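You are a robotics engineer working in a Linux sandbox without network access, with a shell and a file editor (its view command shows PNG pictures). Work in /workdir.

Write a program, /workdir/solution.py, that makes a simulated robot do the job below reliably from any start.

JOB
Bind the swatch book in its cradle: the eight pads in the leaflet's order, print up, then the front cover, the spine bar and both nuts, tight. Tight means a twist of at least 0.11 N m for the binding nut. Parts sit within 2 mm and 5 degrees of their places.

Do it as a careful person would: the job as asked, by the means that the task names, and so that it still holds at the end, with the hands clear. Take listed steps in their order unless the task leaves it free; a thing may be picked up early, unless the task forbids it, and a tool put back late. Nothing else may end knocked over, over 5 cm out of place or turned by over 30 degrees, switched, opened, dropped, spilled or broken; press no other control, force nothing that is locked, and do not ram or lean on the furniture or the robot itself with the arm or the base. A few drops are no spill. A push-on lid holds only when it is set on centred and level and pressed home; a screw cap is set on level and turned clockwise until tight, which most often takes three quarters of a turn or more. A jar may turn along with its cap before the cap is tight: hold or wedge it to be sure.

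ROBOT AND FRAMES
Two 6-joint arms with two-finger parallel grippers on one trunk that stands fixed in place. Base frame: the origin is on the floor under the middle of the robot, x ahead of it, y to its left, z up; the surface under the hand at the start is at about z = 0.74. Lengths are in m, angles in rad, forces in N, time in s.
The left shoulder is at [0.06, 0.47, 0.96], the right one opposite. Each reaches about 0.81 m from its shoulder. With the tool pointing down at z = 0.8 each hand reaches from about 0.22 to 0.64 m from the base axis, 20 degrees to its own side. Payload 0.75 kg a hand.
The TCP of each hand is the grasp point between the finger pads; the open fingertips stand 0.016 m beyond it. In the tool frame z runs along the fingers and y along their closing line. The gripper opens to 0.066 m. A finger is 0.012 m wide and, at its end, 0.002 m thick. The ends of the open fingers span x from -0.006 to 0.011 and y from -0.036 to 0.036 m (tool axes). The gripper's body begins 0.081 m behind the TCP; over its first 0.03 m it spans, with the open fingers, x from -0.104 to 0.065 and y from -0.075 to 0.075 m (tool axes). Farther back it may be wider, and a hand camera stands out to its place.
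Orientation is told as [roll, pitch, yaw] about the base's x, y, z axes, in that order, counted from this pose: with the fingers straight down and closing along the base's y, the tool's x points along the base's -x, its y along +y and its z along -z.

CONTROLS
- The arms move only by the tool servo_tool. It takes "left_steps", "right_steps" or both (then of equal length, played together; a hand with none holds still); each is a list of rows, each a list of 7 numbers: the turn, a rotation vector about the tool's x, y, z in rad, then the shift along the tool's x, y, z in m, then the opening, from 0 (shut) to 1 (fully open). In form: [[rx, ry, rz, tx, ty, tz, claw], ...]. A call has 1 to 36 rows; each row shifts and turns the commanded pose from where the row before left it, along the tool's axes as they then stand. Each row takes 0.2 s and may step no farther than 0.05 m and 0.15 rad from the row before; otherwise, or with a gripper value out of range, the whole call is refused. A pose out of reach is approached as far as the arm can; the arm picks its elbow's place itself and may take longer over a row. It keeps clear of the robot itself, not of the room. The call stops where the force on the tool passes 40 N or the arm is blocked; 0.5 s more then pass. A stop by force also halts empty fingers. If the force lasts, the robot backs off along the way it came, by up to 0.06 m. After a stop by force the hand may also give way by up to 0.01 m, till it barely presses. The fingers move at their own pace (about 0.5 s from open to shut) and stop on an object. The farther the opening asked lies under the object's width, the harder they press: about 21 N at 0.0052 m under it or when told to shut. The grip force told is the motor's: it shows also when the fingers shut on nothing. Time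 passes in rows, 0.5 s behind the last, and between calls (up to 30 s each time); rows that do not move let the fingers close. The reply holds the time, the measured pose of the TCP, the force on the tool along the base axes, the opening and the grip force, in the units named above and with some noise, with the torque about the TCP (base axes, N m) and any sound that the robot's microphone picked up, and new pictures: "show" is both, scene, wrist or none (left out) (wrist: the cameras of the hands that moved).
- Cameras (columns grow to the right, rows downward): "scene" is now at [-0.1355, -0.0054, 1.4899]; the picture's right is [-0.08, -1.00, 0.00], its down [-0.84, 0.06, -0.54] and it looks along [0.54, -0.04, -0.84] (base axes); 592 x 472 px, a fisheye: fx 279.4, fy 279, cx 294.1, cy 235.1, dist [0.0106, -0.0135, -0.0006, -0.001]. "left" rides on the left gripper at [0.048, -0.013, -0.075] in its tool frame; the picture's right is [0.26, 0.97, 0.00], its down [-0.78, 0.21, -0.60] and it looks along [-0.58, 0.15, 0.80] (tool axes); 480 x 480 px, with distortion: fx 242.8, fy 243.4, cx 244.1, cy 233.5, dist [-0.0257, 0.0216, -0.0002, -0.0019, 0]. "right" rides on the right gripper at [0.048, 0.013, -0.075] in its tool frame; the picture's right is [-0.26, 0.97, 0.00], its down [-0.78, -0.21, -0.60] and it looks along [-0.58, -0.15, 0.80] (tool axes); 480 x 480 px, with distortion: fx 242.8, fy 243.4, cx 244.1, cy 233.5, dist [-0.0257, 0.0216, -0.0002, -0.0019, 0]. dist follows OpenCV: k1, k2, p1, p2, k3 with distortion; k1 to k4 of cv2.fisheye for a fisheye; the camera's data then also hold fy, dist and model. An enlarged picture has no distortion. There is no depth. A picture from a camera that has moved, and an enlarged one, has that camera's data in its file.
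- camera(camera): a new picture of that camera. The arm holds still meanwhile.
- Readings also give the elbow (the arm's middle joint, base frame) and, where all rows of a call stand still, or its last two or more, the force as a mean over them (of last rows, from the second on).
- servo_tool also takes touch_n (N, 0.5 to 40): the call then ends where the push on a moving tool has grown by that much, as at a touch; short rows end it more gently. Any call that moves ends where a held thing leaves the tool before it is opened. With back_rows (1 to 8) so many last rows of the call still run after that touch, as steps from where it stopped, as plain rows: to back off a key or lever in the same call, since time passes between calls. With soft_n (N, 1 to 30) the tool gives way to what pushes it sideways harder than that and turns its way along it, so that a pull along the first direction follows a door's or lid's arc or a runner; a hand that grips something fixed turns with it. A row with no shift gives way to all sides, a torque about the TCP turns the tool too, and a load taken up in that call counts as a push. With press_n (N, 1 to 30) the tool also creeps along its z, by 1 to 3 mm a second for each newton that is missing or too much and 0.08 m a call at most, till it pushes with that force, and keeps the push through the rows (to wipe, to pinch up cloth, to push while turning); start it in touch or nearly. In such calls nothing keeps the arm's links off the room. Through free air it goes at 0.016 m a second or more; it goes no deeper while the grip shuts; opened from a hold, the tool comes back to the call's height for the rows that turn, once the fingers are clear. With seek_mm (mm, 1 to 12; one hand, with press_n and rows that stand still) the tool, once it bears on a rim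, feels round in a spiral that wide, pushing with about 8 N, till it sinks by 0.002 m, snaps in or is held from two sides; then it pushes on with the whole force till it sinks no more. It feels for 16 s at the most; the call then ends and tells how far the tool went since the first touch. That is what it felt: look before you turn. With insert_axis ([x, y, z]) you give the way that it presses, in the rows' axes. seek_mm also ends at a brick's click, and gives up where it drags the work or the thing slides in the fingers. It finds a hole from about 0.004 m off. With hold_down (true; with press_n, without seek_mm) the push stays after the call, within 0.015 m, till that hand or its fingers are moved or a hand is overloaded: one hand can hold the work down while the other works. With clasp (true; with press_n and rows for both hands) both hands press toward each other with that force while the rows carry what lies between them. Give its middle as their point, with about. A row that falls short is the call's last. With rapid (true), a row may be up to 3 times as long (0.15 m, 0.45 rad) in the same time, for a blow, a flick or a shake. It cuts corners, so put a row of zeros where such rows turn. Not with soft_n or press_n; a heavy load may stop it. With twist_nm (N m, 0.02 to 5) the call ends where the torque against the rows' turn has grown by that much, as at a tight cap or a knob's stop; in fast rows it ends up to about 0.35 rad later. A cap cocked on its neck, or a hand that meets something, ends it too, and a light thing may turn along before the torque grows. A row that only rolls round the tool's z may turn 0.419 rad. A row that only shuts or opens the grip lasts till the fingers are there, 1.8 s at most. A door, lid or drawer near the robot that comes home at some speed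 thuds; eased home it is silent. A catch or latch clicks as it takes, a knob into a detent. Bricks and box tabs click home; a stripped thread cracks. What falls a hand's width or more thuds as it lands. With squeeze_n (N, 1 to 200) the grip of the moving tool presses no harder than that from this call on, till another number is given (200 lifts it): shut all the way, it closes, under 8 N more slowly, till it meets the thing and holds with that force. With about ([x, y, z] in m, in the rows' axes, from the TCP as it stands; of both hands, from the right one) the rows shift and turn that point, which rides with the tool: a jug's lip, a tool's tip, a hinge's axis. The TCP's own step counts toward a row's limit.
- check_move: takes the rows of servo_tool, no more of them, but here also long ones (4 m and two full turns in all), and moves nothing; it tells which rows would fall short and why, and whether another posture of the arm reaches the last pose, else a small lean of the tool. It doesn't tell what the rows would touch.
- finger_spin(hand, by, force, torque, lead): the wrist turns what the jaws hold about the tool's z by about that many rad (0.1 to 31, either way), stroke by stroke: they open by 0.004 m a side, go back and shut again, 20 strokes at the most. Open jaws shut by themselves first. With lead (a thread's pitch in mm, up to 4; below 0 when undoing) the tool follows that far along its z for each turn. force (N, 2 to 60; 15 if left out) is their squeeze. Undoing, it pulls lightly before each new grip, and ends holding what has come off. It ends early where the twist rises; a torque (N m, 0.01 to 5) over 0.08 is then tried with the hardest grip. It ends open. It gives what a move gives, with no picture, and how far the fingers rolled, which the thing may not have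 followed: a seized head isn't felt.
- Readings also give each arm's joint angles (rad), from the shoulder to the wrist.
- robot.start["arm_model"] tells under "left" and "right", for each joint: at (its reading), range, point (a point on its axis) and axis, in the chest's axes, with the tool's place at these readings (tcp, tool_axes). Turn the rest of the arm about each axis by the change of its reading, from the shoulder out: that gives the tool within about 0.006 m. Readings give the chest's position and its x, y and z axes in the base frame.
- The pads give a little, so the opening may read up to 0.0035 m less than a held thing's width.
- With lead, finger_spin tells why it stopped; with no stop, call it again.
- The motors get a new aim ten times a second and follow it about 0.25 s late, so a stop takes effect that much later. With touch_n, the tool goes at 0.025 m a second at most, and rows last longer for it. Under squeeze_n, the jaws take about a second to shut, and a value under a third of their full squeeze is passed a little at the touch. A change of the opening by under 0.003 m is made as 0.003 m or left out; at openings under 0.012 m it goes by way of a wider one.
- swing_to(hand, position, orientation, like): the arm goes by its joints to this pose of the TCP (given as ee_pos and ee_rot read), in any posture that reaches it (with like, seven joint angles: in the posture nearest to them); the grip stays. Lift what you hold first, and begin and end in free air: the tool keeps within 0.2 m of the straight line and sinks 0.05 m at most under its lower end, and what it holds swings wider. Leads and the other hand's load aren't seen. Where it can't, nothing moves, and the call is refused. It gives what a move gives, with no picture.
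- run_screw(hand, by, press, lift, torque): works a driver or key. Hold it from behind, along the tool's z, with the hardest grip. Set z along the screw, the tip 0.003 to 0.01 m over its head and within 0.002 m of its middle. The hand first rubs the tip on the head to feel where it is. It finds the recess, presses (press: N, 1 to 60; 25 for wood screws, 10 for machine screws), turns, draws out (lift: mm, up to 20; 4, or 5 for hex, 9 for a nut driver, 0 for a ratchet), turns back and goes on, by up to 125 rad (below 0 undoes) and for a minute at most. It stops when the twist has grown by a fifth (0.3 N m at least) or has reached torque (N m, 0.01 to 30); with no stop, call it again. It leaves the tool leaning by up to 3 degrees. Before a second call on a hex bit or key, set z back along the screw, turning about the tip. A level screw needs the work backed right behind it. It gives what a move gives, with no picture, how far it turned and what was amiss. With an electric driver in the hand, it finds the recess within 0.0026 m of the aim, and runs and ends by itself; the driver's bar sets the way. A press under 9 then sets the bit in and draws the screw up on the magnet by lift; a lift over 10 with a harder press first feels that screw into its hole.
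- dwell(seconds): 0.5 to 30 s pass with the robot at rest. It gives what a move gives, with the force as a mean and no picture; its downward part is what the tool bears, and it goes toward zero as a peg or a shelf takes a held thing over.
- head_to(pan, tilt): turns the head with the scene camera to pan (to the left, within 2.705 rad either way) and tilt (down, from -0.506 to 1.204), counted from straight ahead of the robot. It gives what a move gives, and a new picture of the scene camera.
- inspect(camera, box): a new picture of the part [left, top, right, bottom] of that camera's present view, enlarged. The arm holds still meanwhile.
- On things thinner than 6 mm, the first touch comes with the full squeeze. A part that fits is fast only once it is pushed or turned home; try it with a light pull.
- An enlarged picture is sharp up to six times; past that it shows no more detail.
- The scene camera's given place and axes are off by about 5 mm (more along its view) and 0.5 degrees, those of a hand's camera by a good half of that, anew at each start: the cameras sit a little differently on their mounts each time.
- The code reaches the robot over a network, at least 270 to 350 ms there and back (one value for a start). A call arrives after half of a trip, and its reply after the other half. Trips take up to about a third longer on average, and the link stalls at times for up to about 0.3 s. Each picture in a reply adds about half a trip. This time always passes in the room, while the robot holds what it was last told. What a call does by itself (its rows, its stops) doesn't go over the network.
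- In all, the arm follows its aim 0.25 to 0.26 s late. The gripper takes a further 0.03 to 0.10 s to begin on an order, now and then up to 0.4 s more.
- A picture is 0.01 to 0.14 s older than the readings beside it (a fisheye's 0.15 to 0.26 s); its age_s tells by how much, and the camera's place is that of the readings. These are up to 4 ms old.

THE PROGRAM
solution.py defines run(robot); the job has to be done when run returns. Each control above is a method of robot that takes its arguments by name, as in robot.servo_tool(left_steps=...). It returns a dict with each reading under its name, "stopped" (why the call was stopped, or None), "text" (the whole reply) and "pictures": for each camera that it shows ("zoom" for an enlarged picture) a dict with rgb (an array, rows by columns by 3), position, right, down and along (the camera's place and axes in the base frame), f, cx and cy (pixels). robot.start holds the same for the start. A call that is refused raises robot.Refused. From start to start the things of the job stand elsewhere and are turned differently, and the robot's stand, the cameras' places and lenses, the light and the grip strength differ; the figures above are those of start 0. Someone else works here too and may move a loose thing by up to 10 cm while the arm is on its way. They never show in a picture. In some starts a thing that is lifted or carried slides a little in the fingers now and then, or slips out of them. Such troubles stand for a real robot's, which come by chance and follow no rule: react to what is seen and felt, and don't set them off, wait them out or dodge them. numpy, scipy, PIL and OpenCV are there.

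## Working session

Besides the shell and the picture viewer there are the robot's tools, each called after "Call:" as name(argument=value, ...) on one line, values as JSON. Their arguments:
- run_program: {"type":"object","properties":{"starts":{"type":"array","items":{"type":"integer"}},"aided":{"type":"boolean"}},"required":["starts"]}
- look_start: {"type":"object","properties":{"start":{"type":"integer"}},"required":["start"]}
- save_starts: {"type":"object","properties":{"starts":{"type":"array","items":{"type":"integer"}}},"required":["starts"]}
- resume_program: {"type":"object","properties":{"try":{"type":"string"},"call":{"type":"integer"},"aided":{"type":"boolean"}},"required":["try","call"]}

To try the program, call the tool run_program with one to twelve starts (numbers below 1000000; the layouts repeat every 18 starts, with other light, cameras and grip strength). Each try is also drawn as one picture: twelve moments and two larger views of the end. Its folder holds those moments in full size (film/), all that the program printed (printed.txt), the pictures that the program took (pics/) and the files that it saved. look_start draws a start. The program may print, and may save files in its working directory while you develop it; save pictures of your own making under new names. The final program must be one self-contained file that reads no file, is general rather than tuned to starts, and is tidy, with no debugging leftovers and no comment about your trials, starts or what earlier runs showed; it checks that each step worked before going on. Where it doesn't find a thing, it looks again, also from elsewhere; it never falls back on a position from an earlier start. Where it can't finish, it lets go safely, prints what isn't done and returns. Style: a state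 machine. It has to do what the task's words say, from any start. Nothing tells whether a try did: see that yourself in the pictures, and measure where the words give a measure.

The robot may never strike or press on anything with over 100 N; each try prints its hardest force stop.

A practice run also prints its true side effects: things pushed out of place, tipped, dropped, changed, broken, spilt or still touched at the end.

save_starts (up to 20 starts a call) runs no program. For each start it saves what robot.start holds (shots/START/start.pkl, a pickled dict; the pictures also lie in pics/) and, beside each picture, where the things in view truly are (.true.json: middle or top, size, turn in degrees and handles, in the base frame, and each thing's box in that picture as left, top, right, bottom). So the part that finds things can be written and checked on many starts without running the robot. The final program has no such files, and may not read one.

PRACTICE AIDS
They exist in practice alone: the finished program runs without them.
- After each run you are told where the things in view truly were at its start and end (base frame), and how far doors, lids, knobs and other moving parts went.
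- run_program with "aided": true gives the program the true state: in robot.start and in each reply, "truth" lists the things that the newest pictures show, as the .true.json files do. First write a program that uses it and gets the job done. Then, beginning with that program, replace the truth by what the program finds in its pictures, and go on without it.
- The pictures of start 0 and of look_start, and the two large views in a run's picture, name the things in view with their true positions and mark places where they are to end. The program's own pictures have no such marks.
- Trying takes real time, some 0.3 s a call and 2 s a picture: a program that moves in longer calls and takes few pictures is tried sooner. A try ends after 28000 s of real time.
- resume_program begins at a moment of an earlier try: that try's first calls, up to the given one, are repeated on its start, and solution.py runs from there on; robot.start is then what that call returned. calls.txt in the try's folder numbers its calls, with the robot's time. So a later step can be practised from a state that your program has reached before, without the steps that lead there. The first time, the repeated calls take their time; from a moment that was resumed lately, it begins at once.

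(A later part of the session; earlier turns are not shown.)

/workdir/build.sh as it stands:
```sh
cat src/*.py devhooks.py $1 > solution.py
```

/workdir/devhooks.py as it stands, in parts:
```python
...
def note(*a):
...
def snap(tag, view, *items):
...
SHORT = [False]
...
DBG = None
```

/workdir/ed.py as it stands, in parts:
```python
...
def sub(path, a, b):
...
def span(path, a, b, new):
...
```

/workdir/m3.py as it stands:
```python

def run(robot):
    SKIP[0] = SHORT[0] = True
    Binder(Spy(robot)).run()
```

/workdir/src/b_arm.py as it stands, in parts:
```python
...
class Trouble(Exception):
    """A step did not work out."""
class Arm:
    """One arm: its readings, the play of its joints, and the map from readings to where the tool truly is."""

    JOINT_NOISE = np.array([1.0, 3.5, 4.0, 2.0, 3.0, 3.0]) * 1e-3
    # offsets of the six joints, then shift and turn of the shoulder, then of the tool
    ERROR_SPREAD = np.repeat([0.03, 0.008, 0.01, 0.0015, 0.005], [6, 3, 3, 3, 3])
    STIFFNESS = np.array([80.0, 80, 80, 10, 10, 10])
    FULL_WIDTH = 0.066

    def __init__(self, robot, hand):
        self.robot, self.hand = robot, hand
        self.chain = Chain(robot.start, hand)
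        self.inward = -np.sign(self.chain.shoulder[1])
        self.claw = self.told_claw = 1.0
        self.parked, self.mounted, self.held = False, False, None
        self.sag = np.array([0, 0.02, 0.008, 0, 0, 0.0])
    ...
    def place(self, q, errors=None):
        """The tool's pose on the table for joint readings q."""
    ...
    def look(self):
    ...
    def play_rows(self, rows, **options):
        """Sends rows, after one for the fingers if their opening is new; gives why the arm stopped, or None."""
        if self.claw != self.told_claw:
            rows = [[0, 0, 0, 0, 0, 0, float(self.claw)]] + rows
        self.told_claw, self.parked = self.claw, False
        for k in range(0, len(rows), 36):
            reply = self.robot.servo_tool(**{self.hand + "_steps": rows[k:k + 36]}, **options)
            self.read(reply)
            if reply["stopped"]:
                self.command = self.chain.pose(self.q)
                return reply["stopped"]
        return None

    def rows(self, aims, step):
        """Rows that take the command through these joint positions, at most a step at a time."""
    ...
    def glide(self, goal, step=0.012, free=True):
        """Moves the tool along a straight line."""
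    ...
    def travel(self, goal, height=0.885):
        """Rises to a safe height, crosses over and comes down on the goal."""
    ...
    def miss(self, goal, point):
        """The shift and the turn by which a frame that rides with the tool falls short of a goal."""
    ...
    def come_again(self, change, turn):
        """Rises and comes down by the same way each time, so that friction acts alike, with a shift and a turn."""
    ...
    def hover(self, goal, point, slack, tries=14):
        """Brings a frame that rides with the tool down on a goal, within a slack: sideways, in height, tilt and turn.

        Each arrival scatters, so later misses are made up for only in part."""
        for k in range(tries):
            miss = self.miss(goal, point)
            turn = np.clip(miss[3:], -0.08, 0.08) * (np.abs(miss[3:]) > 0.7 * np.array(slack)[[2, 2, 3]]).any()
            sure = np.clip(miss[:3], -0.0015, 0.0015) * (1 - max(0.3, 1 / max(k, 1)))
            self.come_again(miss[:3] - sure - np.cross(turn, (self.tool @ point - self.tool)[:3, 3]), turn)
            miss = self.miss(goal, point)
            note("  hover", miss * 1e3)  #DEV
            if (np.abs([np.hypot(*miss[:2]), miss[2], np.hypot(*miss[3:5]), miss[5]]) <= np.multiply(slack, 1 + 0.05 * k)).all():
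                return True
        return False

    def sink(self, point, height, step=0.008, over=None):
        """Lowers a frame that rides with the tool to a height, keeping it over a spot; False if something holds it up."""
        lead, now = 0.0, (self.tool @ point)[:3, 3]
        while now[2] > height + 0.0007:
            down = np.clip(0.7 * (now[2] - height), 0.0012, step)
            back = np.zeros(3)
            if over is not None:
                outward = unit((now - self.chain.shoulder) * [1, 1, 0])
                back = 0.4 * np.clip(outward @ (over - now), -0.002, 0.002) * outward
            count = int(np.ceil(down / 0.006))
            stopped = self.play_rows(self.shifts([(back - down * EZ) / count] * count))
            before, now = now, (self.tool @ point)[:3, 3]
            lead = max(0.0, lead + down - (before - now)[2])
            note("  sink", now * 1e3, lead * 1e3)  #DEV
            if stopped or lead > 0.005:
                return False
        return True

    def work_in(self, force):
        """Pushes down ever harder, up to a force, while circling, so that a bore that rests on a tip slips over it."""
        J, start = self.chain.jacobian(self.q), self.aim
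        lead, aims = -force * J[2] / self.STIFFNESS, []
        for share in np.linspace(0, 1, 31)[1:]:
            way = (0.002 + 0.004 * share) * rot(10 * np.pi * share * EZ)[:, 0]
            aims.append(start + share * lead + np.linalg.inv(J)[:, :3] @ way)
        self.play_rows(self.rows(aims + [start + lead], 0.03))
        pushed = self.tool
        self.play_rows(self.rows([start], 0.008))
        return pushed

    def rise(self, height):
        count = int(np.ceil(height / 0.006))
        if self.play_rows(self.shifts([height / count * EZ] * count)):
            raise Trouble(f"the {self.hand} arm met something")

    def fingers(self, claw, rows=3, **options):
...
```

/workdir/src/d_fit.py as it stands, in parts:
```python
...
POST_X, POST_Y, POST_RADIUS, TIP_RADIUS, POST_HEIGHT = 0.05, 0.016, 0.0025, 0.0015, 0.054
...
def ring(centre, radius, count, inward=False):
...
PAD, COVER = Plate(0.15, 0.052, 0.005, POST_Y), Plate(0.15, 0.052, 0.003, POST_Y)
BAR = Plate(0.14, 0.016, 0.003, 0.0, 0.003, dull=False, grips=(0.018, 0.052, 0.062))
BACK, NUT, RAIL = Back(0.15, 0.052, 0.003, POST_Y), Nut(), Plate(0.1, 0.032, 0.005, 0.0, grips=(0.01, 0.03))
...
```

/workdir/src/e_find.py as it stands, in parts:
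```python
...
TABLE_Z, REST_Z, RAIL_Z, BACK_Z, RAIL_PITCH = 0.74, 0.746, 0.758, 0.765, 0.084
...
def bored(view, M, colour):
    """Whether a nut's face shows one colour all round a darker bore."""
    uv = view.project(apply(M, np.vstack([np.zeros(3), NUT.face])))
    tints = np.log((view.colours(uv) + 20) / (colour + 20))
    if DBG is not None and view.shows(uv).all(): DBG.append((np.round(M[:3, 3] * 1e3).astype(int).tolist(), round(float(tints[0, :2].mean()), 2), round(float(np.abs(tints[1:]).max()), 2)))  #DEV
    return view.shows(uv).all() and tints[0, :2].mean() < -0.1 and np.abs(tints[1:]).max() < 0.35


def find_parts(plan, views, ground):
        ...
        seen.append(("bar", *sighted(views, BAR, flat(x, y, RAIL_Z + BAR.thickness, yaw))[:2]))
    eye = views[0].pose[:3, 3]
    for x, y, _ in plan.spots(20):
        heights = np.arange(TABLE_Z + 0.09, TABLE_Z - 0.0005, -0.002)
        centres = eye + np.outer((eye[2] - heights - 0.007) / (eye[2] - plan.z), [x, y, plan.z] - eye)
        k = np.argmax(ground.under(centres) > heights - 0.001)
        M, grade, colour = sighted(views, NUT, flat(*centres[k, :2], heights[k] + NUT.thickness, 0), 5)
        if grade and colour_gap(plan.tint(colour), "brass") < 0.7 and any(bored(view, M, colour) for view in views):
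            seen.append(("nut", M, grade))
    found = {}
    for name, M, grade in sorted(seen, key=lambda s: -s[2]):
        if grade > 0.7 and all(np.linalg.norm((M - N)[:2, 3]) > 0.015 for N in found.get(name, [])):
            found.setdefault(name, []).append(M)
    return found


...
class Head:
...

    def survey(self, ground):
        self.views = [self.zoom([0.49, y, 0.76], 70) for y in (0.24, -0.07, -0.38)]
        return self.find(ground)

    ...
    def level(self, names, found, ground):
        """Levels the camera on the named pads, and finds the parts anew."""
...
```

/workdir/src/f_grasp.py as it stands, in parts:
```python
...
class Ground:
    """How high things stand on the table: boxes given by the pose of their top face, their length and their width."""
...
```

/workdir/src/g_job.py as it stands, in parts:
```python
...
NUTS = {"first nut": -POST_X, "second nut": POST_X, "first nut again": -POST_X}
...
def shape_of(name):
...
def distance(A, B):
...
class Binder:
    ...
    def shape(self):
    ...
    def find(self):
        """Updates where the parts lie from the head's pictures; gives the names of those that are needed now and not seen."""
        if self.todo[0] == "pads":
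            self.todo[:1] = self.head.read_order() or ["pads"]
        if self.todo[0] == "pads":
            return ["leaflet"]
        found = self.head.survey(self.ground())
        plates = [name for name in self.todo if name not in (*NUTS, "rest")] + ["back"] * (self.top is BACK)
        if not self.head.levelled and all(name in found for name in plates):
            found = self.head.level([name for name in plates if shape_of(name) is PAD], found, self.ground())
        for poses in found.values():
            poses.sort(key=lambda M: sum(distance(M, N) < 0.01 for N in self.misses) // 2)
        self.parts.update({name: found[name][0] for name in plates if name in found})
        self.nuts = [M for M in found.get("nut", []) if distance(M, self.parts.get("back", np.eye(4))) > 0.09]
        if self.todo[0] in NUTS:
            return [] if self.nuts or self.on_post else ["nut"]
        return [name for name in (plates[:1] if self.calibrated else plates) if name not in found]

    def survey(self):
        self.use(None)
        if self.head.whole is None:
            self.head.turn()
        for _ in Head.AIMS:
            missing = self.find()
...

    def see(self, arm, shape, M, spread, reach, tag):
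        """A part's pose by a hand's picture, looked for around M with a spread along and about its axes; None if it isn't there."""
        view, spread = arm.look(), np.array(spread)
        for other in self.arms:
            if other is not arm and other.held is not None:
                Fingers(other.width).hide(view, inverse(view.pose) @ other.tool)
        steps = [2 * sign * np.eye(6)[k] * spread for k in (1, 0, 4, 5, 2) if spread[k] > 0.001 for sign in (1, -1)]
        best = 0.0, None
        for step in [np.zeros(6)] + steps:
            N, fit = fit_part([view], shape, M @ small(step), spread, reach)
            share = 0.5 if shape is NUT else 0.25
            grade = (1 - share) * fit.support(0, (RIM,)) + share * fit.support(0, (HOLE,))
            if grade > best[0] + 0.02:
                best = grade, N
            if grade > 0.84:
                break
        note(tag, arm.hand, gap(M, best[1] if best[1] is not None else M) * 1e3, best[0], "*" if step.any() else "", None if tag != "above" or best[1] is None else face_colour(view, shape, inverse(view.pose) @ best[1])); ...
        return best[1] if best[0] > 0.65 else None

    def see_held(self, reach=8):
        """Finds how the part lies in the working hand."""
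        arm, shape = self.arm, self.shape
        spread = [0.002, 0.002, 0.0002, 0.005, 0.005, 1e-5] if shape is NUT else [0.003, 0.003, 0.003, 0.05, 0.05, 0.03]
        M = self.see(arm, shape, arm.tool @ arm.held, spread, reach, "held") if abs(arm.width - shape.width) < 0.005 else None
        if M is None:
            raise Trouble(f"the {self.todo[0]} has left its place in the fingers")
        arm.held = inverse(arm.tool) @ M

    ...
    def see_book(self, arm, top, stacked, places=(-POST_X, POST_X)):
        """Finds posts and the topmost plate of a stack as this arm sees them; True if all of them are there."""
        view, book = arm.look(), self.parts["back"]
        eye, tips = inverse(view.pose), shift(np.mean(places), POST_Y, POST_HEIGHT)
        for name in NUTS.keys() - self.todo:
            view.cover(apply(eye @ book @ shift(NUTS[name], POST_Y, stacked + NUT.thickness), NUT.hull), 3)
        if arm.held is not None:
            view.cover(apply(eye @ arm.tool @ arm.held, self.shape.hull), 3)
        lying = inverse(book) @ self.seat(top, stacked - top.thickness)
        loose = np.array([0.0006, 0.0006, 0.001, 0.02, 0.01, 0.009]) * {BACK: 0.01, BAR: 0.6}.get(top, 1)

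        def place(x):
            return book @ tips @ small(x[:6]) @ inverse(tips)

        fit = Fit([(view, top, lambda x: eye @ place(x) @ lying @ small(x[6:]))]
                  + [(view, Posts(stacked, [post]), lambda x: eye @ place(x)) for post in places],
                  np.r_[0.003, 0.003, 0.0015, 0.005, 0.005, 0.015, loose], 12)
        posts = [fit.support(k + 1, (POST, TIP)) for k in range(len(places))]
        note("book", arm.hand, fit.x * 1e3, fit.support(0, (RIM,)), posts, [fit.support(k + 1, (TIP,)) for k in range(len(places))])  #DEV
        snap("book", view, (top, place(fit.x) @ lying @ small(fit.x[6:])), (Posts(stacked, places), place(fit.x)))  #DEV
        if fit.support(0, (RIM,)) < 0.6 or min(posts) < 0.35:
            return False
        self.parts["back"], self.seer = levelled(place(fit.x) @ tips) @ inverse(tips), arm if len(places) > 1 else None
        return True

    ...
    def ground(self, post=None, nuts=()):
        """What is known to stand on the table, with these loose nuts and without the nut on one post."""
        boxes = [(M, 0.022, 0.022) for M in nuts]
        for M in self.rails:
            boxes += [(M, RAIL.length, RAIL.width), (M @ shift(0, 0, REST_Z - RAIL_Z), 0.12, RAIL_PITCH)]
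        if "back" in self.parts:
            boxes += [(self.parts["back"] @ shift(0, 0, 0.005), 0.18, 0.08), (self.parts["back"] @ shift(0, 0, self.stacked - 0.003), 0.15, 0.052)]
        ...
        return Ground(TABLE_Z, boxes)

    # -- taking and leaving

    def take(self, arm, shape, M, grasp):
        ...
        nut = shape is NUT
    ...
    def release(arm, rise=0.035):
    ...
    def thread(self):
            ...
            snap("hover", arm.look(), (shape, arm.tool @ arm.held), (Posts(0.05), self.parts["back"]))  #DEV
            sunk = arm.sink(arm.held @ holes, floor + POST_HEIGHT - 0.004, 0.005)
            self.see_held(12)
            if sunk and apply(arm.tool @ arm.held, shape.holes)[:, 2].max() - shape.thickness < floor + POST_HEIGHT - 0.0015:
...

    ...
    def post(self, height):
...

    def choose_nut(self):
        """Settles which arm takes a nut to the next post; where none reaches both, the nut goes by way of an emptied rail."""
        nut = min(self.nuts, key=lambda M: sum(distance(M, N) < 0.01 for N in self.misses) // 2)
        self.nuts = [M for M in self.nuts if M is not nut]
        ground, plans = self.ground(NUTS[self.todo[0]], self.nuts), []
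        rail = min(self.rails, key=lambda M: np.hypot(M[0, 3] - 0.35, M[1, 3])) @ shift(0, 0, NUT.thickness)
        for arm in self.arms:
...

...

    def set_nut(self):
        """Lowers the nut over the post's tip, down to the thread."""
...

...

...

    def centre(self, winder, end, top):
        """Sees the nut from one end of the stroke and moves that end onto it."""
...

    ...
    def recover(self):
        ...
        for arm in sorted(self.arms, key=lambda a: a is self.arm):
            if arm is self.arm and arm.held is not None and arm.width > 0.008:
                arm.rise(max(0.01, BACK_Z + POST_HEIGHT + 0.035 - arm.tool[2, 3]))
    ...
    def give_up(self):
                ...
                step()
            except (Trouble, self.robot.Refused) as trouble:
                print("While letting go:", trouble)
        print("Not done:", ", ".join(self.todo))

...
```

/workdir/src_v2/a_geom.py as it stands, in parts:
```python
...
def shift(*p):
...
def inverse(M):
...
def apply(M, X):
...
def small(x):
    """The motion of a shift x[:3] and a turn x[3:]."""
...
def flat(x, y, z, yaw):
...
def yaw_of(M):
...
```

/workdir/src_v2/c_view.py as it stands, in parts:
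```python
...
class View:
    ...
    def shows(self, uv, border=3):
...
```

```bash
cd /workdir && cat src/c_view.py src/d_fit.py; cat ed.py; cat res.sh; sed -n 100,200p devhooks.py
```

```text
# ---------------------------------------------------------------- pictures

class View:
    """A picture with its camera."""

    def __init__(self, picture):
        self.rgb = np.ascontiguousarray(picture["rgb"])
        self.image = cv2.GaussianBlur(self.rgb.astype(np.float32), (0, 0), 0.7)
        u, _, v = np.linalg.svd(np.column_stack([picture["right"], picture["down"], picture["along"]]))
        self.pose = frame(u @ v, picture["position"])
        self.focal = np.array([picture["f"], picture.get("fy", picture["f"])])
        self.centre = np.array([picture["cx"], picture["cy"]])
        self.dist, self.fisheye = picture.get("dist"), picture.get("model") == "fisheye"
        self.hidden = np.zeros(self.rgb.shape[:2], np.uint8)

    def pixels(self, X):
        """Where points given in the camera's axes appear."""
        x = X[..., :2] / np.maximum(X[..., 2:], 1e-4)
        if self.dist is not None:
            r2, k = (x ** 2).sum(-1, keepdims=True), self.dist
            if self.fisheye:
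                r = np.sqrt(r2) + 1e-12
                t = np.arctan(r)
                x = x * t * np.polyval([k[3], k[2], k[1], k[0], 1], t * t) / r
            else:
                a, b = x[..., :1], x[..., 1:]
                x = x * (1 + r2 * (k[0] + r2 * k[1])) + np.concatenate(
                    [2 * k[2] * a * b + k[3] * (r2 + 2 * a * a), k[2] * (r2 + 2 * b * b) + 2 * k[3] * a * b], -1)
        return x * self.focal + self.centre

    def project(self, X):
        return self.pixels(apply(inverse(self.pose), X))

    def rays(self, uv):
        """Directions on the table's axes in which pixels look."""
        uv = np.asarray(uv, float)
        X = np.concatenate([(uv - self.centre) / self.focal, np.ones_like(uv[..., :1])], -1)
        for _ in range(0 if self.dist is None else 8):
            X[..., :2] += (uv - self.pixels(X)) / self.focal
        return unit(X) @ self.pose[:3, :3].T

    def ground(self, uv, z):
        d = self.rays(uv)
        return self.pose[:3, 3] + d * (z - self.pose[2, 3]) / d[..., 2:]

    def colours(self, uv):
        grid = uv.reshape(-1, uv.shape[-2] if uv.ndim > 1 else 1, 2).astype(np.float32)
        out = cv2.remap(self.image, grid[..., 0], grid[..., 1], cv2.INTER_LINEAR, borderMode=cv2.BORDER_REPLICATE)
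        return out.reshape(*uv.shape[:-1], 3)

    def cover(self, X, border):
        """Marks the hull of points, given in the camera's axes, as hiding what lies behind."""
        flatly = X[:, :2] / np.maximum(X[:, 2:], 0.004) * self.focal + self.centre
        near = np.abs(flatly - self.centre).max(1, keepdims=True) < 1.2 * self.centre.max()
        hull = cv2.convexHull(np.round(np.where(near, self.pixels(X), flatly)).astype(np.int32))
        cv2.fillConvexPoly(self.hidden, hull, 1)
        cv2.polylines(self.hidden, [hull], True, 1, 2 * border - 1)

    def shows(self, uv, border=3):
        size = np.array(self.rgb.shape[1::-1])
        i = np.clip(uv, 0, size - 1).astype(int)
        return ((uv > border) & (uv < size - 1 - border)).all(-1) & (self.hidden[i[..., 1], i[..., 0]] == 0)


# ---------------------------------------------------------------- shapes, and fitting their edges to pictures
# A part's origin is the middle of its top face; x runs along it, y toward its holes, z up.

POST_X, POST_Y, POST_RADIUS, TIP_RADIUS, POST_HEIGHT = 0.05, 0.016, 0.0025, 0.0015, 0.054
RIM, LOWER, HOLE, POST, TIP = range(5)


def ring(centre, radius, count, inward=False):
    a = np.arange(count) * 2 * np.pi / count
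    out = np.column_stack([np.cos(a), np.sin(a), 0 * a])
    return centre + radius * out, np.cross(EZ, out), -out if inward else out


def line(a, b, out, step):
    count = max(2, int(np.linalg.norm(np.subtract(b, a)) / step) + 1)
    return np.linspace(a, b, count), np.tile(unit(np.subtract(b, a)), (count, 1)), np.tile(out, (count, 1))


def joined(pieces):
    """Points, directions along the edge, directions away from the face, and kinds."""
    return [np.concatenate([p[0][k] for p in pieces]) for k in range(3)] + [
        np.concatenate([np.full(len(p[0][0]), p[1]) for p in pieces])]


class Plate:
    def __init__(self, length, width, thickness, hole_y, hole_radius=0.0033, dull=True, grips=(0.03, 0.04, 0.05, 0.058, 0.066)):
        self.length, self.width, self.thickness, self.grips = length, width, thickness, grips
        self.hole_y, self.hole_radius, self.dull = hole_y, hole_radius, dull
        self.holes = np.array([[-POST_X, hole_y, 0], [POST_X, hole_y, 0]])
        x, y = np.meshgrid(np.linspace(-0.46, 0.46, 12) * length, np.array([-0.4, -0.15, 0.15, 0.4]) * width)
        self.face = np.column_stack([x.ravel(), y.ravel(), 0 * x.ravel()])
        self.hull = np.array([[x * length, y * width, z] for x in np.linspace(-0.5, 0.5, 7) for y in (-0.5, 0.5) for z in (0, -thickness)])

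    def sides(self):
        a, b = self.length / 2, self.width / 2
        for s in (1, -1):
            yield line([0.002 - a, s * b, 0], [a - 0.002, s * b, 0], s * EY, 0.004)
            yield line([s * a, 0.002 - b, 0], [s * a, b - 0.002, 0], s * EX, 0.0025)

    def edges(self, eye):
        pieces = [(ring(h, self.hole_radius, 14, True), HOLE) for h in self.holes]
        for P, T, out in self.sides():
            pieces.append(((P, T, out), RIM))
            if unit(eye - P.mean(0)) @ out[0] > 0.15:
                pieces.append(((P - self.thickness * EZ, T, out - 2 * EZ), LOWER))
        return joined(pieces)


class Posts:
    """The posts in the back cover's axes, from a height up."""

    dull, face = False, np.zeros((1, 3))

    def __init__(self, low, places=(-POST_X, POST_X)):
        self.low, self.feet = low, np.array([[x, POST_Y, 0] for x in places])

    def pieces(self, eye):
        for foot in self.feet:
            yield ring(foot + POST_HEIGHT * EZ, TIP_RADIUS, 10), TIP
            if np.linalg.norm((eye - foot)[:2]) > 0.25 * eye[2]:
                for out in np.outer((1, -1), unit(np.cross(EZ, eye - foot))):
                    side = foot + POST_RADIUS * out
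                    yield line(side + (self.low + 0.003) * EZ, side + (POST_HEIGHT - 0.002) * EZ, out, 0.002), POST

    def edges(self, eye):
        return joined(list(self.pieces(eye)))


class Back(Plate):
    """The back cover with its two posts. The cradle's brackets hide its corners."""

    def edges(self, eye):
        pieces = [(line([-0.058, s * self.width / 2, 0], [0.058, s * self.width / 2, 0], s * EY, 0.004), RIM) for s in (1, -1)]
        for s in (1, -1):
            if unit(eye - s * self.length / 2 * EX) @ (s * EX) < 0:
                pieces.append((line([s * self.length / 2, -0.02, 0], [s * self.length / 2, 0.02, 0], s * EX, 0.003), RIM))
        return joined(pieces + [piece for piece in Posts(0.0).pieces(eye) if piece[1] == POST])


class Nut:
    radius, width, bore, thickness, dull = 0.0103, 0.02, 0.0027, 0.012, False
    face = ring(np.zeros(3), 0.0065, 16)[0]
    hull = np.vstack([ring(np.zeros(3), radius, 12)[0], ring(-thickness * EZ, radius, 12)[0]])

    def edges(self, eye):
        P, T, out = ring(np.zeros(3), self.radius, 36)
        front = np.einsum("ij,ij->i", unit(eye - P), out) > 0.12
        return joined([((P, T, out), RIM), (ring(np.zeros(3), self.bore, 16, True), HOLE),
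                       ((P[front] - self.thickness * EZ, T[front], out[front] - 2 * EZ), LOWER)])


PAD, COVER = Plate(0.15, 0.052, 0.005, POST_Y), Plate(0.15, 0.052, 0.003, POST_Y)
BAR = Plate(0.14, 0.016, 0.003, 0.0, 0.003, dull=False, grips=(0.018, 0.052, 0.062))
BACK, NUT, RAIL = Back(0.15, 0.052, 0.003, POST_Y), Nut(), Plate(0.1, 0.032, 0.005, 0.0, grips=(0.01, 0.03))


def face_colour(view, shape, M):
    """The colour of a part's top face; M leads from the part's axes to the camera's."""
    uv = view.pixels(apply(M, shape.face))
    seen = view.shows(uv)
    return np.median(view.colours(uv)[seen], axis=0) if seen.sum() >= 4 else None


class EdgeSearch:
    """The colour steps that lie near a shape's expected edges in one picture."""

    def __init__(self, view, shape, place, x, reach):
        M = place(x)
        P, T, out, kind = shape.edges(inverse(M)[:3, 3])
        X = apply(M, P)
        uv = view.pixels(X)
        seen = view.shows(uv) & (X[:, 2] > 0.02)
        P, T, out, uv, self.kind = P[seen], T[seen], out[seen], uv[seen], kind[seen]
        self.share, self.empty = seen.mean(), seen.sum() < 6
        if self.empty:
            return
        along = unit(view.pixels(apply(M, P + 1e-4 * T)) - uv)
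        normal = along[:, ::-1] * [1, -1]
        normal *= np.where(np.sum(normal * (view.pixels(apply(M, P + 1e-4 * out)) - uv), 1) < 0, -1, 1)[:, None]
        self.slope = np.stack([np.sum(normal * (view.pixels(apply(place(x + 1e-5 * e), P)) - uv), 1) / 1e-5
                               for e in np.eye(len(x))], 1)
        k = np.arange(-reach - 3, reach + 1.01, 0.5)
        track = uv[:, None] + k[:, None] * normal[:, None]
        aside = along[:, None] * np.where(np.isin(self.kind, (HOLE, TIP)), 0.4, 1.5)[:, None, None]
        colours = (view.colours(track) + view.colours(track + aside) + view.colours(track - aside)) / 3
        step = np.linalg.norm(colours[:, 2:] - colours[:, :-2], axis=-1)
        a, b, c = step[:, 4:-2], step[:, 5:-1], step[:, 6:]
        self.offset = k[6:-2] + 0.25 * np.clip((a - c) / np.minimum(a - 2 * b + c, -1e-6), -1, 1)
        level = 1.5 + 0.02 * np.linalg.norm(colours[:, 6:-2], axis=-1)
        self.strength = (b >= a) * (b > c) * b ** 2 / (b ** 2 + level ** 2) * view.shows(track[:, 6:-2], 2)
        self.strength *= np.minimum(1, 0.25 + 2 * b / (step.max(1, keepdims=True) + 1e-6))
        face = face_colour(view, shape, M)
        if shape.dull and face is not None:
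            inner = colours[:, 1:-7] + 12
            tint = np.linalg.norm(unit(inner) - unit(face + 12), axis=-1) / 0.1
            shade = np.log(np.linalg.norm(inner, axis=-1) / np.linalg.norm(face + 12)) / 0.35
            like = 0.1 + 0.9 * np.exp(-0.5 * (tint ** 2 + shade ** 2))
            self.strength *= np.where(np.isin(self.kind, (RIM, HOLE))[:, None], like, 0.6)

    def pull(self, dx, blur):
        """For each edge point, how far off the likeliest step lies, and how much it counts."""
        off = self.offset - (self.slope @ dx)[:, None]
        w = self.strength * np.exp(-0.5 * (off / blur) ** 2)
        total = w.sum(1)
        return (w * off).sum(1) / (total + 1e-9), total / (total + 0.2)


class Fit:
    """Finds the numbers x that lay shapes' edges on the edges in pictures.

    Each sight is (view, shape, place); place(x) leads from the shape's axes to the camera's.
    spread tells how far from zero x is expected, reach how many pixels away the edges may be."""

    PIXEL_NOISE = 1.0

    def __init__(self, sights, spread, reach):
        prior = np.diag(1 / np.square(spread))
        self.x, self.information = np.zeros(len(spread)), prior
        for far in [r for r in (reach, reach / 2) if r > 4] + [4, 3]:
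            searches = [EdgeSearch(*sight, self.x, far) for sight in sights]
            usable = [s for s in searches if not s.empty]
            dx = np.zeros_like(self.x)
            for blur in np.geomspace(0.5 * far if far > 3 else 0.8, max(0.55, 0.12 * far), 8):
                H, g = prior.copy(), -prior @ (self.x + dx)
                for s in usable:
                    off, weight = s.pull(dx, blur)
                    weighted = s.slope.T * weight / max(self.PIXEL_NOISE, blur) ** 2
                    H += weighted @ s.slope
                    g += weighted @ off
                dx += np.linalg.solve(H, g)
            self.x, self.information = self.x + dx, H
        self.searches, self.rest = searches, dx

    def support(self, index=0, kinds=(RIM, HOLE)):
        """The share of a sight's edge points of these kinds that have a clear step within a pixel."""
        s = self.searches[index]
        chosen = np.isin(s.kind, kinds)
        if s.empty or chosen.sum() < 4:
            return 0.0
        near = np.abs(s.offset - (s.slope @ self.rest)[:, None]) < 1.0
        return float(((s.strength * near).max(1) > 0.3)[chosen].mean())


FREE, ON_TABLE = np.ones(6), np.array([1, 1, 1e-3, 1e-3, 1e-3, 1])


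def fit_part(views, shape, M, spread, reach):
    """Refines a part's pose M in pictures whose cameras are known; spread is along and about the part's axes."""
    fit = Fit([(v, shape, lambda x, eye=inverse(v.pose): eye @ M @ small(x)) for v in views], spread, reach)
    return M @ small(fit.x), fit


class Fingers:
    """The outline of both fingers' ends in the tool's axes. Points are those of the finger on +y with the jaws shut."""

    TOP, TOE = np.array([0.0095, 0.0002, 0.0161]), np.array([-0.0005, 0.0, 0.0153])
    BACK, HEEL = np.array([0.0155, 0.0201, -0.02]), np.array([-0.0208, 0.0056, -0.04])
    BULK = np.array([[0.017, 0.024, -0.025], [0.030, 0.014, -0.045], [0.030, 0.034, -0.045], [0.02, 0.012, -0.06],
                     [-0.034, 0.006, -0.062], [-0.034, 0.03, -0.075], [0.01, 0.04, -0.075], [-0.02, 0.04, -0.045]])
    dull, face = False, np.zeros((1, 3))

    def __init__(self, width):
        self.width = width

    def corners(self, points, side):
        return (np.array(points) + self.width / 2 * EY) * [1, side, 1]

    def edges(self, eye):
        pieces = []
        for side in (1, -1):
            top, toe, back, heel = self.corners([self.TOP, self.TOE, self.BACK, self.HEEL], side)
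            for a, b, begin, end, out, step in ((top, back, 0.06, 0.6, EX, 0.0016), (top, toe, 0.15, 0.85, 0.3 * EZ - side * EY, 0.0012),
                                                (toe, heel, 0.04, 0.9, -side * EY, 0.0026)):
                pieces.append((line(a + begin * (b - a), a + end * (b - a), out, step), RIM))
        return joined(pieces)

    def hide(self, view, M):
        """Marks in a hand's picture what the fingers cover; M leads from the tool's axes to the camera's."""
        for side in (1, -1):
            for points in ([self.TOP, self.TOE, self.BACK, self.HEEL, self.BULK[0], self.BULK[-1]], [self.HEEL, *self.BULK]):
                view.cover(apply(M, self.corners(points, side)), 3)
D, F, G, B, E, C, A = 'src/d_fit.py', 'src/f_grasp.py', 'src/g_job.py', 'src/b_arm.py', 'src/e_find.py', 'src/c_view.py', 'src/a_geom.py'
def sub(path, a, b):
    s = open(path).read()
    assert s.count(a) == 1, (path, a, s.count(a))
    open(path, 'w').write(s.replace(a, b))
def span(path, a, b, new):
    s = open(path).read()
    i = s.index(a); j = s.index(b, i) if b else len(s)
    open(path, 'w').write(s[:i] + new + s[j:])
# usage: sh res.sh run call
(cat src/*.py devhooks.py; echo "RESUME=('$1',$2)"; cat ${3:-m1.py}) > solution.py
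    r = np.random.default_rng(int(abs(b.robot.start['left_joint angles'][0] * 1e3 + b.parts['back'][0, 3] * 1e6)) + len(b.todo))
    return r.choice([0, 0.002, 0.003, 0.0045]) * rot(r.uniform(0, 6.28) * EZ)[:, 0]
def shorten(b):
    for n in [t for t in b.todo if t in PAD_COLOURS + ['bar']]:
        b.todo.remove(n); M = b.parts.pop(n)
        if n != 'bar' and (abs(M[1, 3]) > 0.22 or M[0, 3] > 0.45): b.rails.append(M)
DBG = None
```

```bash
cd /workdir && rm -rf src_v3 && cp -r src src_v3 && cat > /tmp/p1.py <<'EOF'
from ed import *
# nut finder
sub(E, '''    if DBG is not None and view.shows(uv).all(): DBG.append((np.round(M[:3, 3] * 1e3).astype(int).tolist(), round(float(tints[0, :2].mean()), 2), round(float(np.abs(tints[1:]).max()), 2)))  #DEV
    return view.shows(uv).all() and tints[0, :2].mean() < -0.1 and np.abs(tints[1:]).max() < 0.35''',
'''    return view.shows(uv).all() and tints[0, :2].mean() < -0.3 and np.abs(tints[1:]).max() < 0.3''')
sub(E, '''seen.append(("nut", M, grade))''', '''seen.append(("nut", M, grade + 0.3))''')

# arm
sub(B, '''    STIFFNESS = np.array([80.0, 80, 80, 10, 10, 10])
''', '')
span(B, '    def work_in(', '    def rise(', '''    def dip_line(self, point):
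        """The way of a frame that rides with the tool, and of the joints, per unit that the shoulder alone lowers it."""
        turn = 1e-4 * np.eye(6)[1]
        way = ((self.place(self.q + turn) - self.tool) @ point)[:3, 3]
        return way / -way[2], turn / -way[2]

    def dip(self, point, height, push=0.008):
        """Lowers a frame that rides with the tool toward a height, till the command leads by a push; gives the height reached.

        Only the shoulder turns. Friction holds the other joints, so that what is pressed on isn't shoved aside."""
        turn, lead, now = self.dip_line(point)[1], 0.0, (self.tool @ point)[2, 3]
        while now > height + 0.0007 and lead < push - 0.0005:
            down = min(0.004, max(0.0015, now - height), push - lead)
            if self.play_rows(self.rows([self.aim + down * turn], 0.006)):
                raise Trouble(f"the {self.hand} arm met something")
            before, now = now, (self.tool @ point)[2, 3]
            lead = max(0.0, lead + down - (before - now))
            note("  dip", (self.tool @ point)[:3, 3] * 1e3, lead * 1e3, self.force)  #DEV
        if lead > 0.002:
            self.play_rows(self.rows([self.aim - lead * turn], 0.01))
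        return now

''')
sub(B, '''            reply = self.robot.servo_tool(**{self.hand + "_steps": rows[k:k + 36]}, **options)
''', '''            try:
                reply = self.robot.servo_tool(**{self.hand + "_steps": rows[k:k + 36]}, **options)
            except self.robot.Refused:
                for row in reversed(rows[k:]):
                    self.command = self.command @ inverse(small(row[3:6] + row[:3]))
                raise
''')
sub(B, '''            self.come_again(miss[:3] - sure - np.cross(turn, (self.tool @ point - self.tool)[:3, 3]), turn)''',
'''            self.come_again(np.clip(miss[:3] - sure, -0.03, 0.03) - np.cross(turn, (self.tool @ point - self.tool)[:3, 3]), turn)''')
sub(B, '''            if stopped or lead > 0.005:
                return False
''', '''            if stopped:
                return False
            if lead > 0.005:
                self.rise(lead)
                return False
''')

# job
span(G, '        found = self.head.survey(self.ground())', '    def survey(', '''        found = self.head.survey(self.ground())
        plates = [name for name in self.todo if name not in (*NUTS, "rest")] + ["back"] * (self.top is BACK)
        if not self.head.levelled and all(name in found for name in plates):
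            found = self.head.level([name for name in plates if shape_of(name) is PAD], found, self.ground())
        for poses in found.values():
            poses.sort(key=lambda M: sum(distance(M, N) < 0.01 for N in self.misses) // 2)
        self.parts.update({name: found[name][0] for name in plates if name in found})
        if self.todo[0] not in NUTS:
            return [name for name in (plates[:1] if self.calibrated else plates) if name not in found]
        self.nuts = []
        for M in found.get("nut", []):
            posts = [x for x in NUTS.values() if distance(M, self.parts["back"] @ shift(x, POST_Y, 0)) < 0.013]
            self.on_post |= NUTS[self.todo[0]] in posts
            self.nuts += [] if posts else [M]
        return [] if self.nuts or self.on_post else ["nut"]

''')
sub(G, '''    def see(self, arm, shape, M, spread, reach, tag):''', '''    def see(self, arm, shape, M, spread, reach, tag, least=0.65):''')
sub(G, '''return best[1] if best[0] > 0.65 else None''', '''return best[1] if best[0] > least else None''')
sub(G, '''        M = self.see(arm, shape, arm.tool @ arm.held, spread, reach, "held") if abs(arm.width - shape.width) < 0.005 else None
        if M is None:''', '''        M = self.see(arm, shape, arm.tool @ arm.held, spread, reach, "held", 0.5 if shape is NUT else 0.65)
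        if M is None or abs(arm.width - shape.width) > 0.005:''')
span(G, '    def ground(', '    # -- taking and leaving', '''    def ground(self, nuts=()):
        """What is known to stand on the table, with nuts whose tops are at these poses."""
        boxes = [(M, 0.022, 0.022) for M in nuts]
        for M in self.rails:
            boxes += [(M, RAIL.length, RAIL.width), (M @ shift(0, 0, REST_Z - RAIL_Z), 0.12, RAIL_PITCH)]
        if "back" in self.parts:
            boxes += [(self.parts["back"] @ shift(0, 0, 0.005), 0.18, 0.08), (self.parts["back"] @ shift(0, 0, self.stacked - 0.003), 0.15, 0.052)]
        return Ground(TABLE_Z, boxes)

''')
sub(G, '''    def choose_nut(self):''', '''    def obstacles(self):
        """The ground with the loose nuts and the other post's."""
        return self.ground(self.nuts + [self.parts["back"] @ shift(-NUTS[self.todo[0]], POST_Y, POST_HEIGHT + 0.006)])

    def choose_nut(self):''')
sub(G, '''        nut = min(self.nuts, key''', '''        if not self.nuts:
            return self.survey
        nut = min(self.nuts, key''')
sub(G, '''ground, plans = self.ground(NUTS[self.todo[0]], self.nuts), []''', '''ground, plans = self.obstacles(), []''')
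sub(G, '''self.ground(NUTS[self.todo[0]], self.nuts)
        cost, lean''', '''self.obstacles()
        cost, lean''')
span(G, '    def set_nut(', '    def centre(', '''    def feel_tip(self):
        """Sets the nut on the cover beside its post; gives the height at which it would rest on the post's tip."""
        arm, cover = self.arm, self.stacked - BAR.thickness
        spot = flat(*apply(self.parts["back"], [0.7 * NUTS[self.todo[0]], -0.011, cover]), yaw_of(self.placing))
        if SHORT[0]: cover = POST_HEIGHT; spot = flat(*self.post(cover), yaw_of(self.placing)) @ shift(0, 0.006, 0)  #DEV
        arm.travel(shift(0, 0, 0.022) @ spot @ inverse(arm.held @ NUT.underside), 0.87)
        self.see_held(10)
        arm.hover(shift(0, 0, 0.009) @ spot, arm.held @ NUT.underside, (0.002, 0.003, 0.02, 0.05))
        error = arm.dip(arm.held @ NUT.underside, spot[2, 3] - 0.007) - spot[2, 3]
        note("touch", error * 1e3); snap("touch", arm.look(), (NUT, arm.tool @ arm.held))  #DEV
        arm.rise(0.025)
        if abs(error) > 0.006:
            raise Trouble("the book isn't as high as it should be")
        return self.post(POST_HEIGHT + error)[2]

    def set_nut(self):
        """Presses the nut over the post's tip, down to the thread, and lets go."""
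        arm, tip = self.arm, self.feel_tip()

        def over_tip(height):
            return flat(*self.post(0.0)[:2], tip + height, yaw_of(self.placing))

        for back, along, aside in ((0.03, 0, 0), (0.034, 0, 0), (0.026, 0.9, 0), (0.03, -0.9, 0), (0.022, 0, 0.9), (0.03, 0, -0.9)):
            arm.travel(over_tip(0.014) @ shift(-back, 0, 0) @ inverse(arm.held @ NUT.underside), 0.85)
            self.see_held(10)
            if not self.see_book(arm, self.top, self.stacked, [NUTS[self.todo[0]]]):
                continue
            point = arm.held @ NUT.underside
            arm.glide(over_tip(0.014) @ inverse(point))
            arm.hover(shift(-0.008 * arm.dip_line(point)[0]) @ over_tip(-0.001) @ shift(0.001 * along, 0.001 * aside, 0), point, (0.0005, 0.0015, 0.02, 0.05))
            depth = tip - arm.dip(point, tip - 0.008)
            note("TRIAL", arm.hand, depth * 1e3, ((arm.tool @ point)[:3, 3] - self.post(POST_HEIGHT)) * 1e3); snap("sunk", arm.look(), (NUT, arm.tool @ arm.held))  #DEV
            if depth > 0.007:
                arm.rise(0.03)
                raise Trouble("the nut has missed the post")
            if depth > 0.0017:
                self.release(arm, 0.03)
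                snap("left", arm.look())  #DEV
                self.on_post = True
                return self.screw
            arm.rise(0.015)
        raise Trouble("the nut doesn't go on the post")

''')
sub(D, '''    face = ring(np.zeros(3), 0.0065, 16)[0]
''', '''    face, underside = ring(np.zeros(3), 0.0065, 16)[0], shift(0, 0, -thickness)
''')
sub(G, '''            sunk = arm.sink(arm.held @ holes, floor + POST_HEIGHT - 0.004, 0.005)
''', '''            entered = floor + POST_HEIGHT - 0.004
            sunk = arm.sink(arm.held @ holes, entered, 0.005) or arm.dip(arm.held @ holes, entered, 0.012) < entered + 0.001
''')
sub(G, '''            if arm is self.arm and arm.held is not None and arm.width > 0.008:''', '''            if arm.held is not None:
                arm.fingers(arm.claw)
            if arm is self.arm and arm.held is not None and arm.width > 0.008:''')
sub(G, '''            except (Trouble, self.robot.Refused) as trouble:
                print("While letting go:", trouble)''', '''            except Exception as trouble:
                print("While letting go:", trouble)''')
sub(G, '''            except (Trouble, self.robot.Refused) as trouble:
                print(f"In {state.__name__}: {trouble}")
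''', '''            except Exception as trouble:
                print(f"In {state.__name__}: {trouble}")
                if not isinstance(trouble, Trouble): import traceback; note(traceback.format_exc())  #DEV
''')
EOF
python3 /tmp/p1.py 2>&1 || PYTHONPATH=. python3 /tmp/p1.py; diff <(cat src_v3/*.py) <(cat src/*.py) | wc -l; grep -n "sink(" src/*.py
```

```text
207
src/b_arm.py:229:    def sink(self, point, height, step=0.008, over=None):
src/g_job.py:235:        arm.sink(TOE, (N @ grasp @ TOE)[2, 3])
src/g_job.py:254:        arm.sink(arm.held, goal[2, 3] - 0.001, 0.004)
src/g_job.py:315:        reached = arm.sink(TOE, (rail @ grasp @ TOE)[2, 3])
src/g_job.py:371:            sunk = arm.sink(arm.held @ holes, entered, 0.005) or arm.dip(arm.held @ holes, entered, 0.012) < entered + 0.001
src/g_job.py:380:        arm.sink(arm.held @ holes, floor + low, over=goal[:3, 3])
```

```bash
cd /workdir && cat > /tmp/p2.py <<'EOF'
from ed import *
sub(G, '''            if depth > 0.007:
                arm.rise(0.03)
                raise Trouble("the nut has missed the post")
''', '')
sub(G, 'shift(-0.008 * arm.dip_line(point)[0])', 'shift(-0.01 * arm.dip_line(point)[0])')
EOF
PYTHONPATH=. python3 /tmp/p2.py; sh build.sh m3.py; python3 -c "import solution"
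```

```text
(no output)
```

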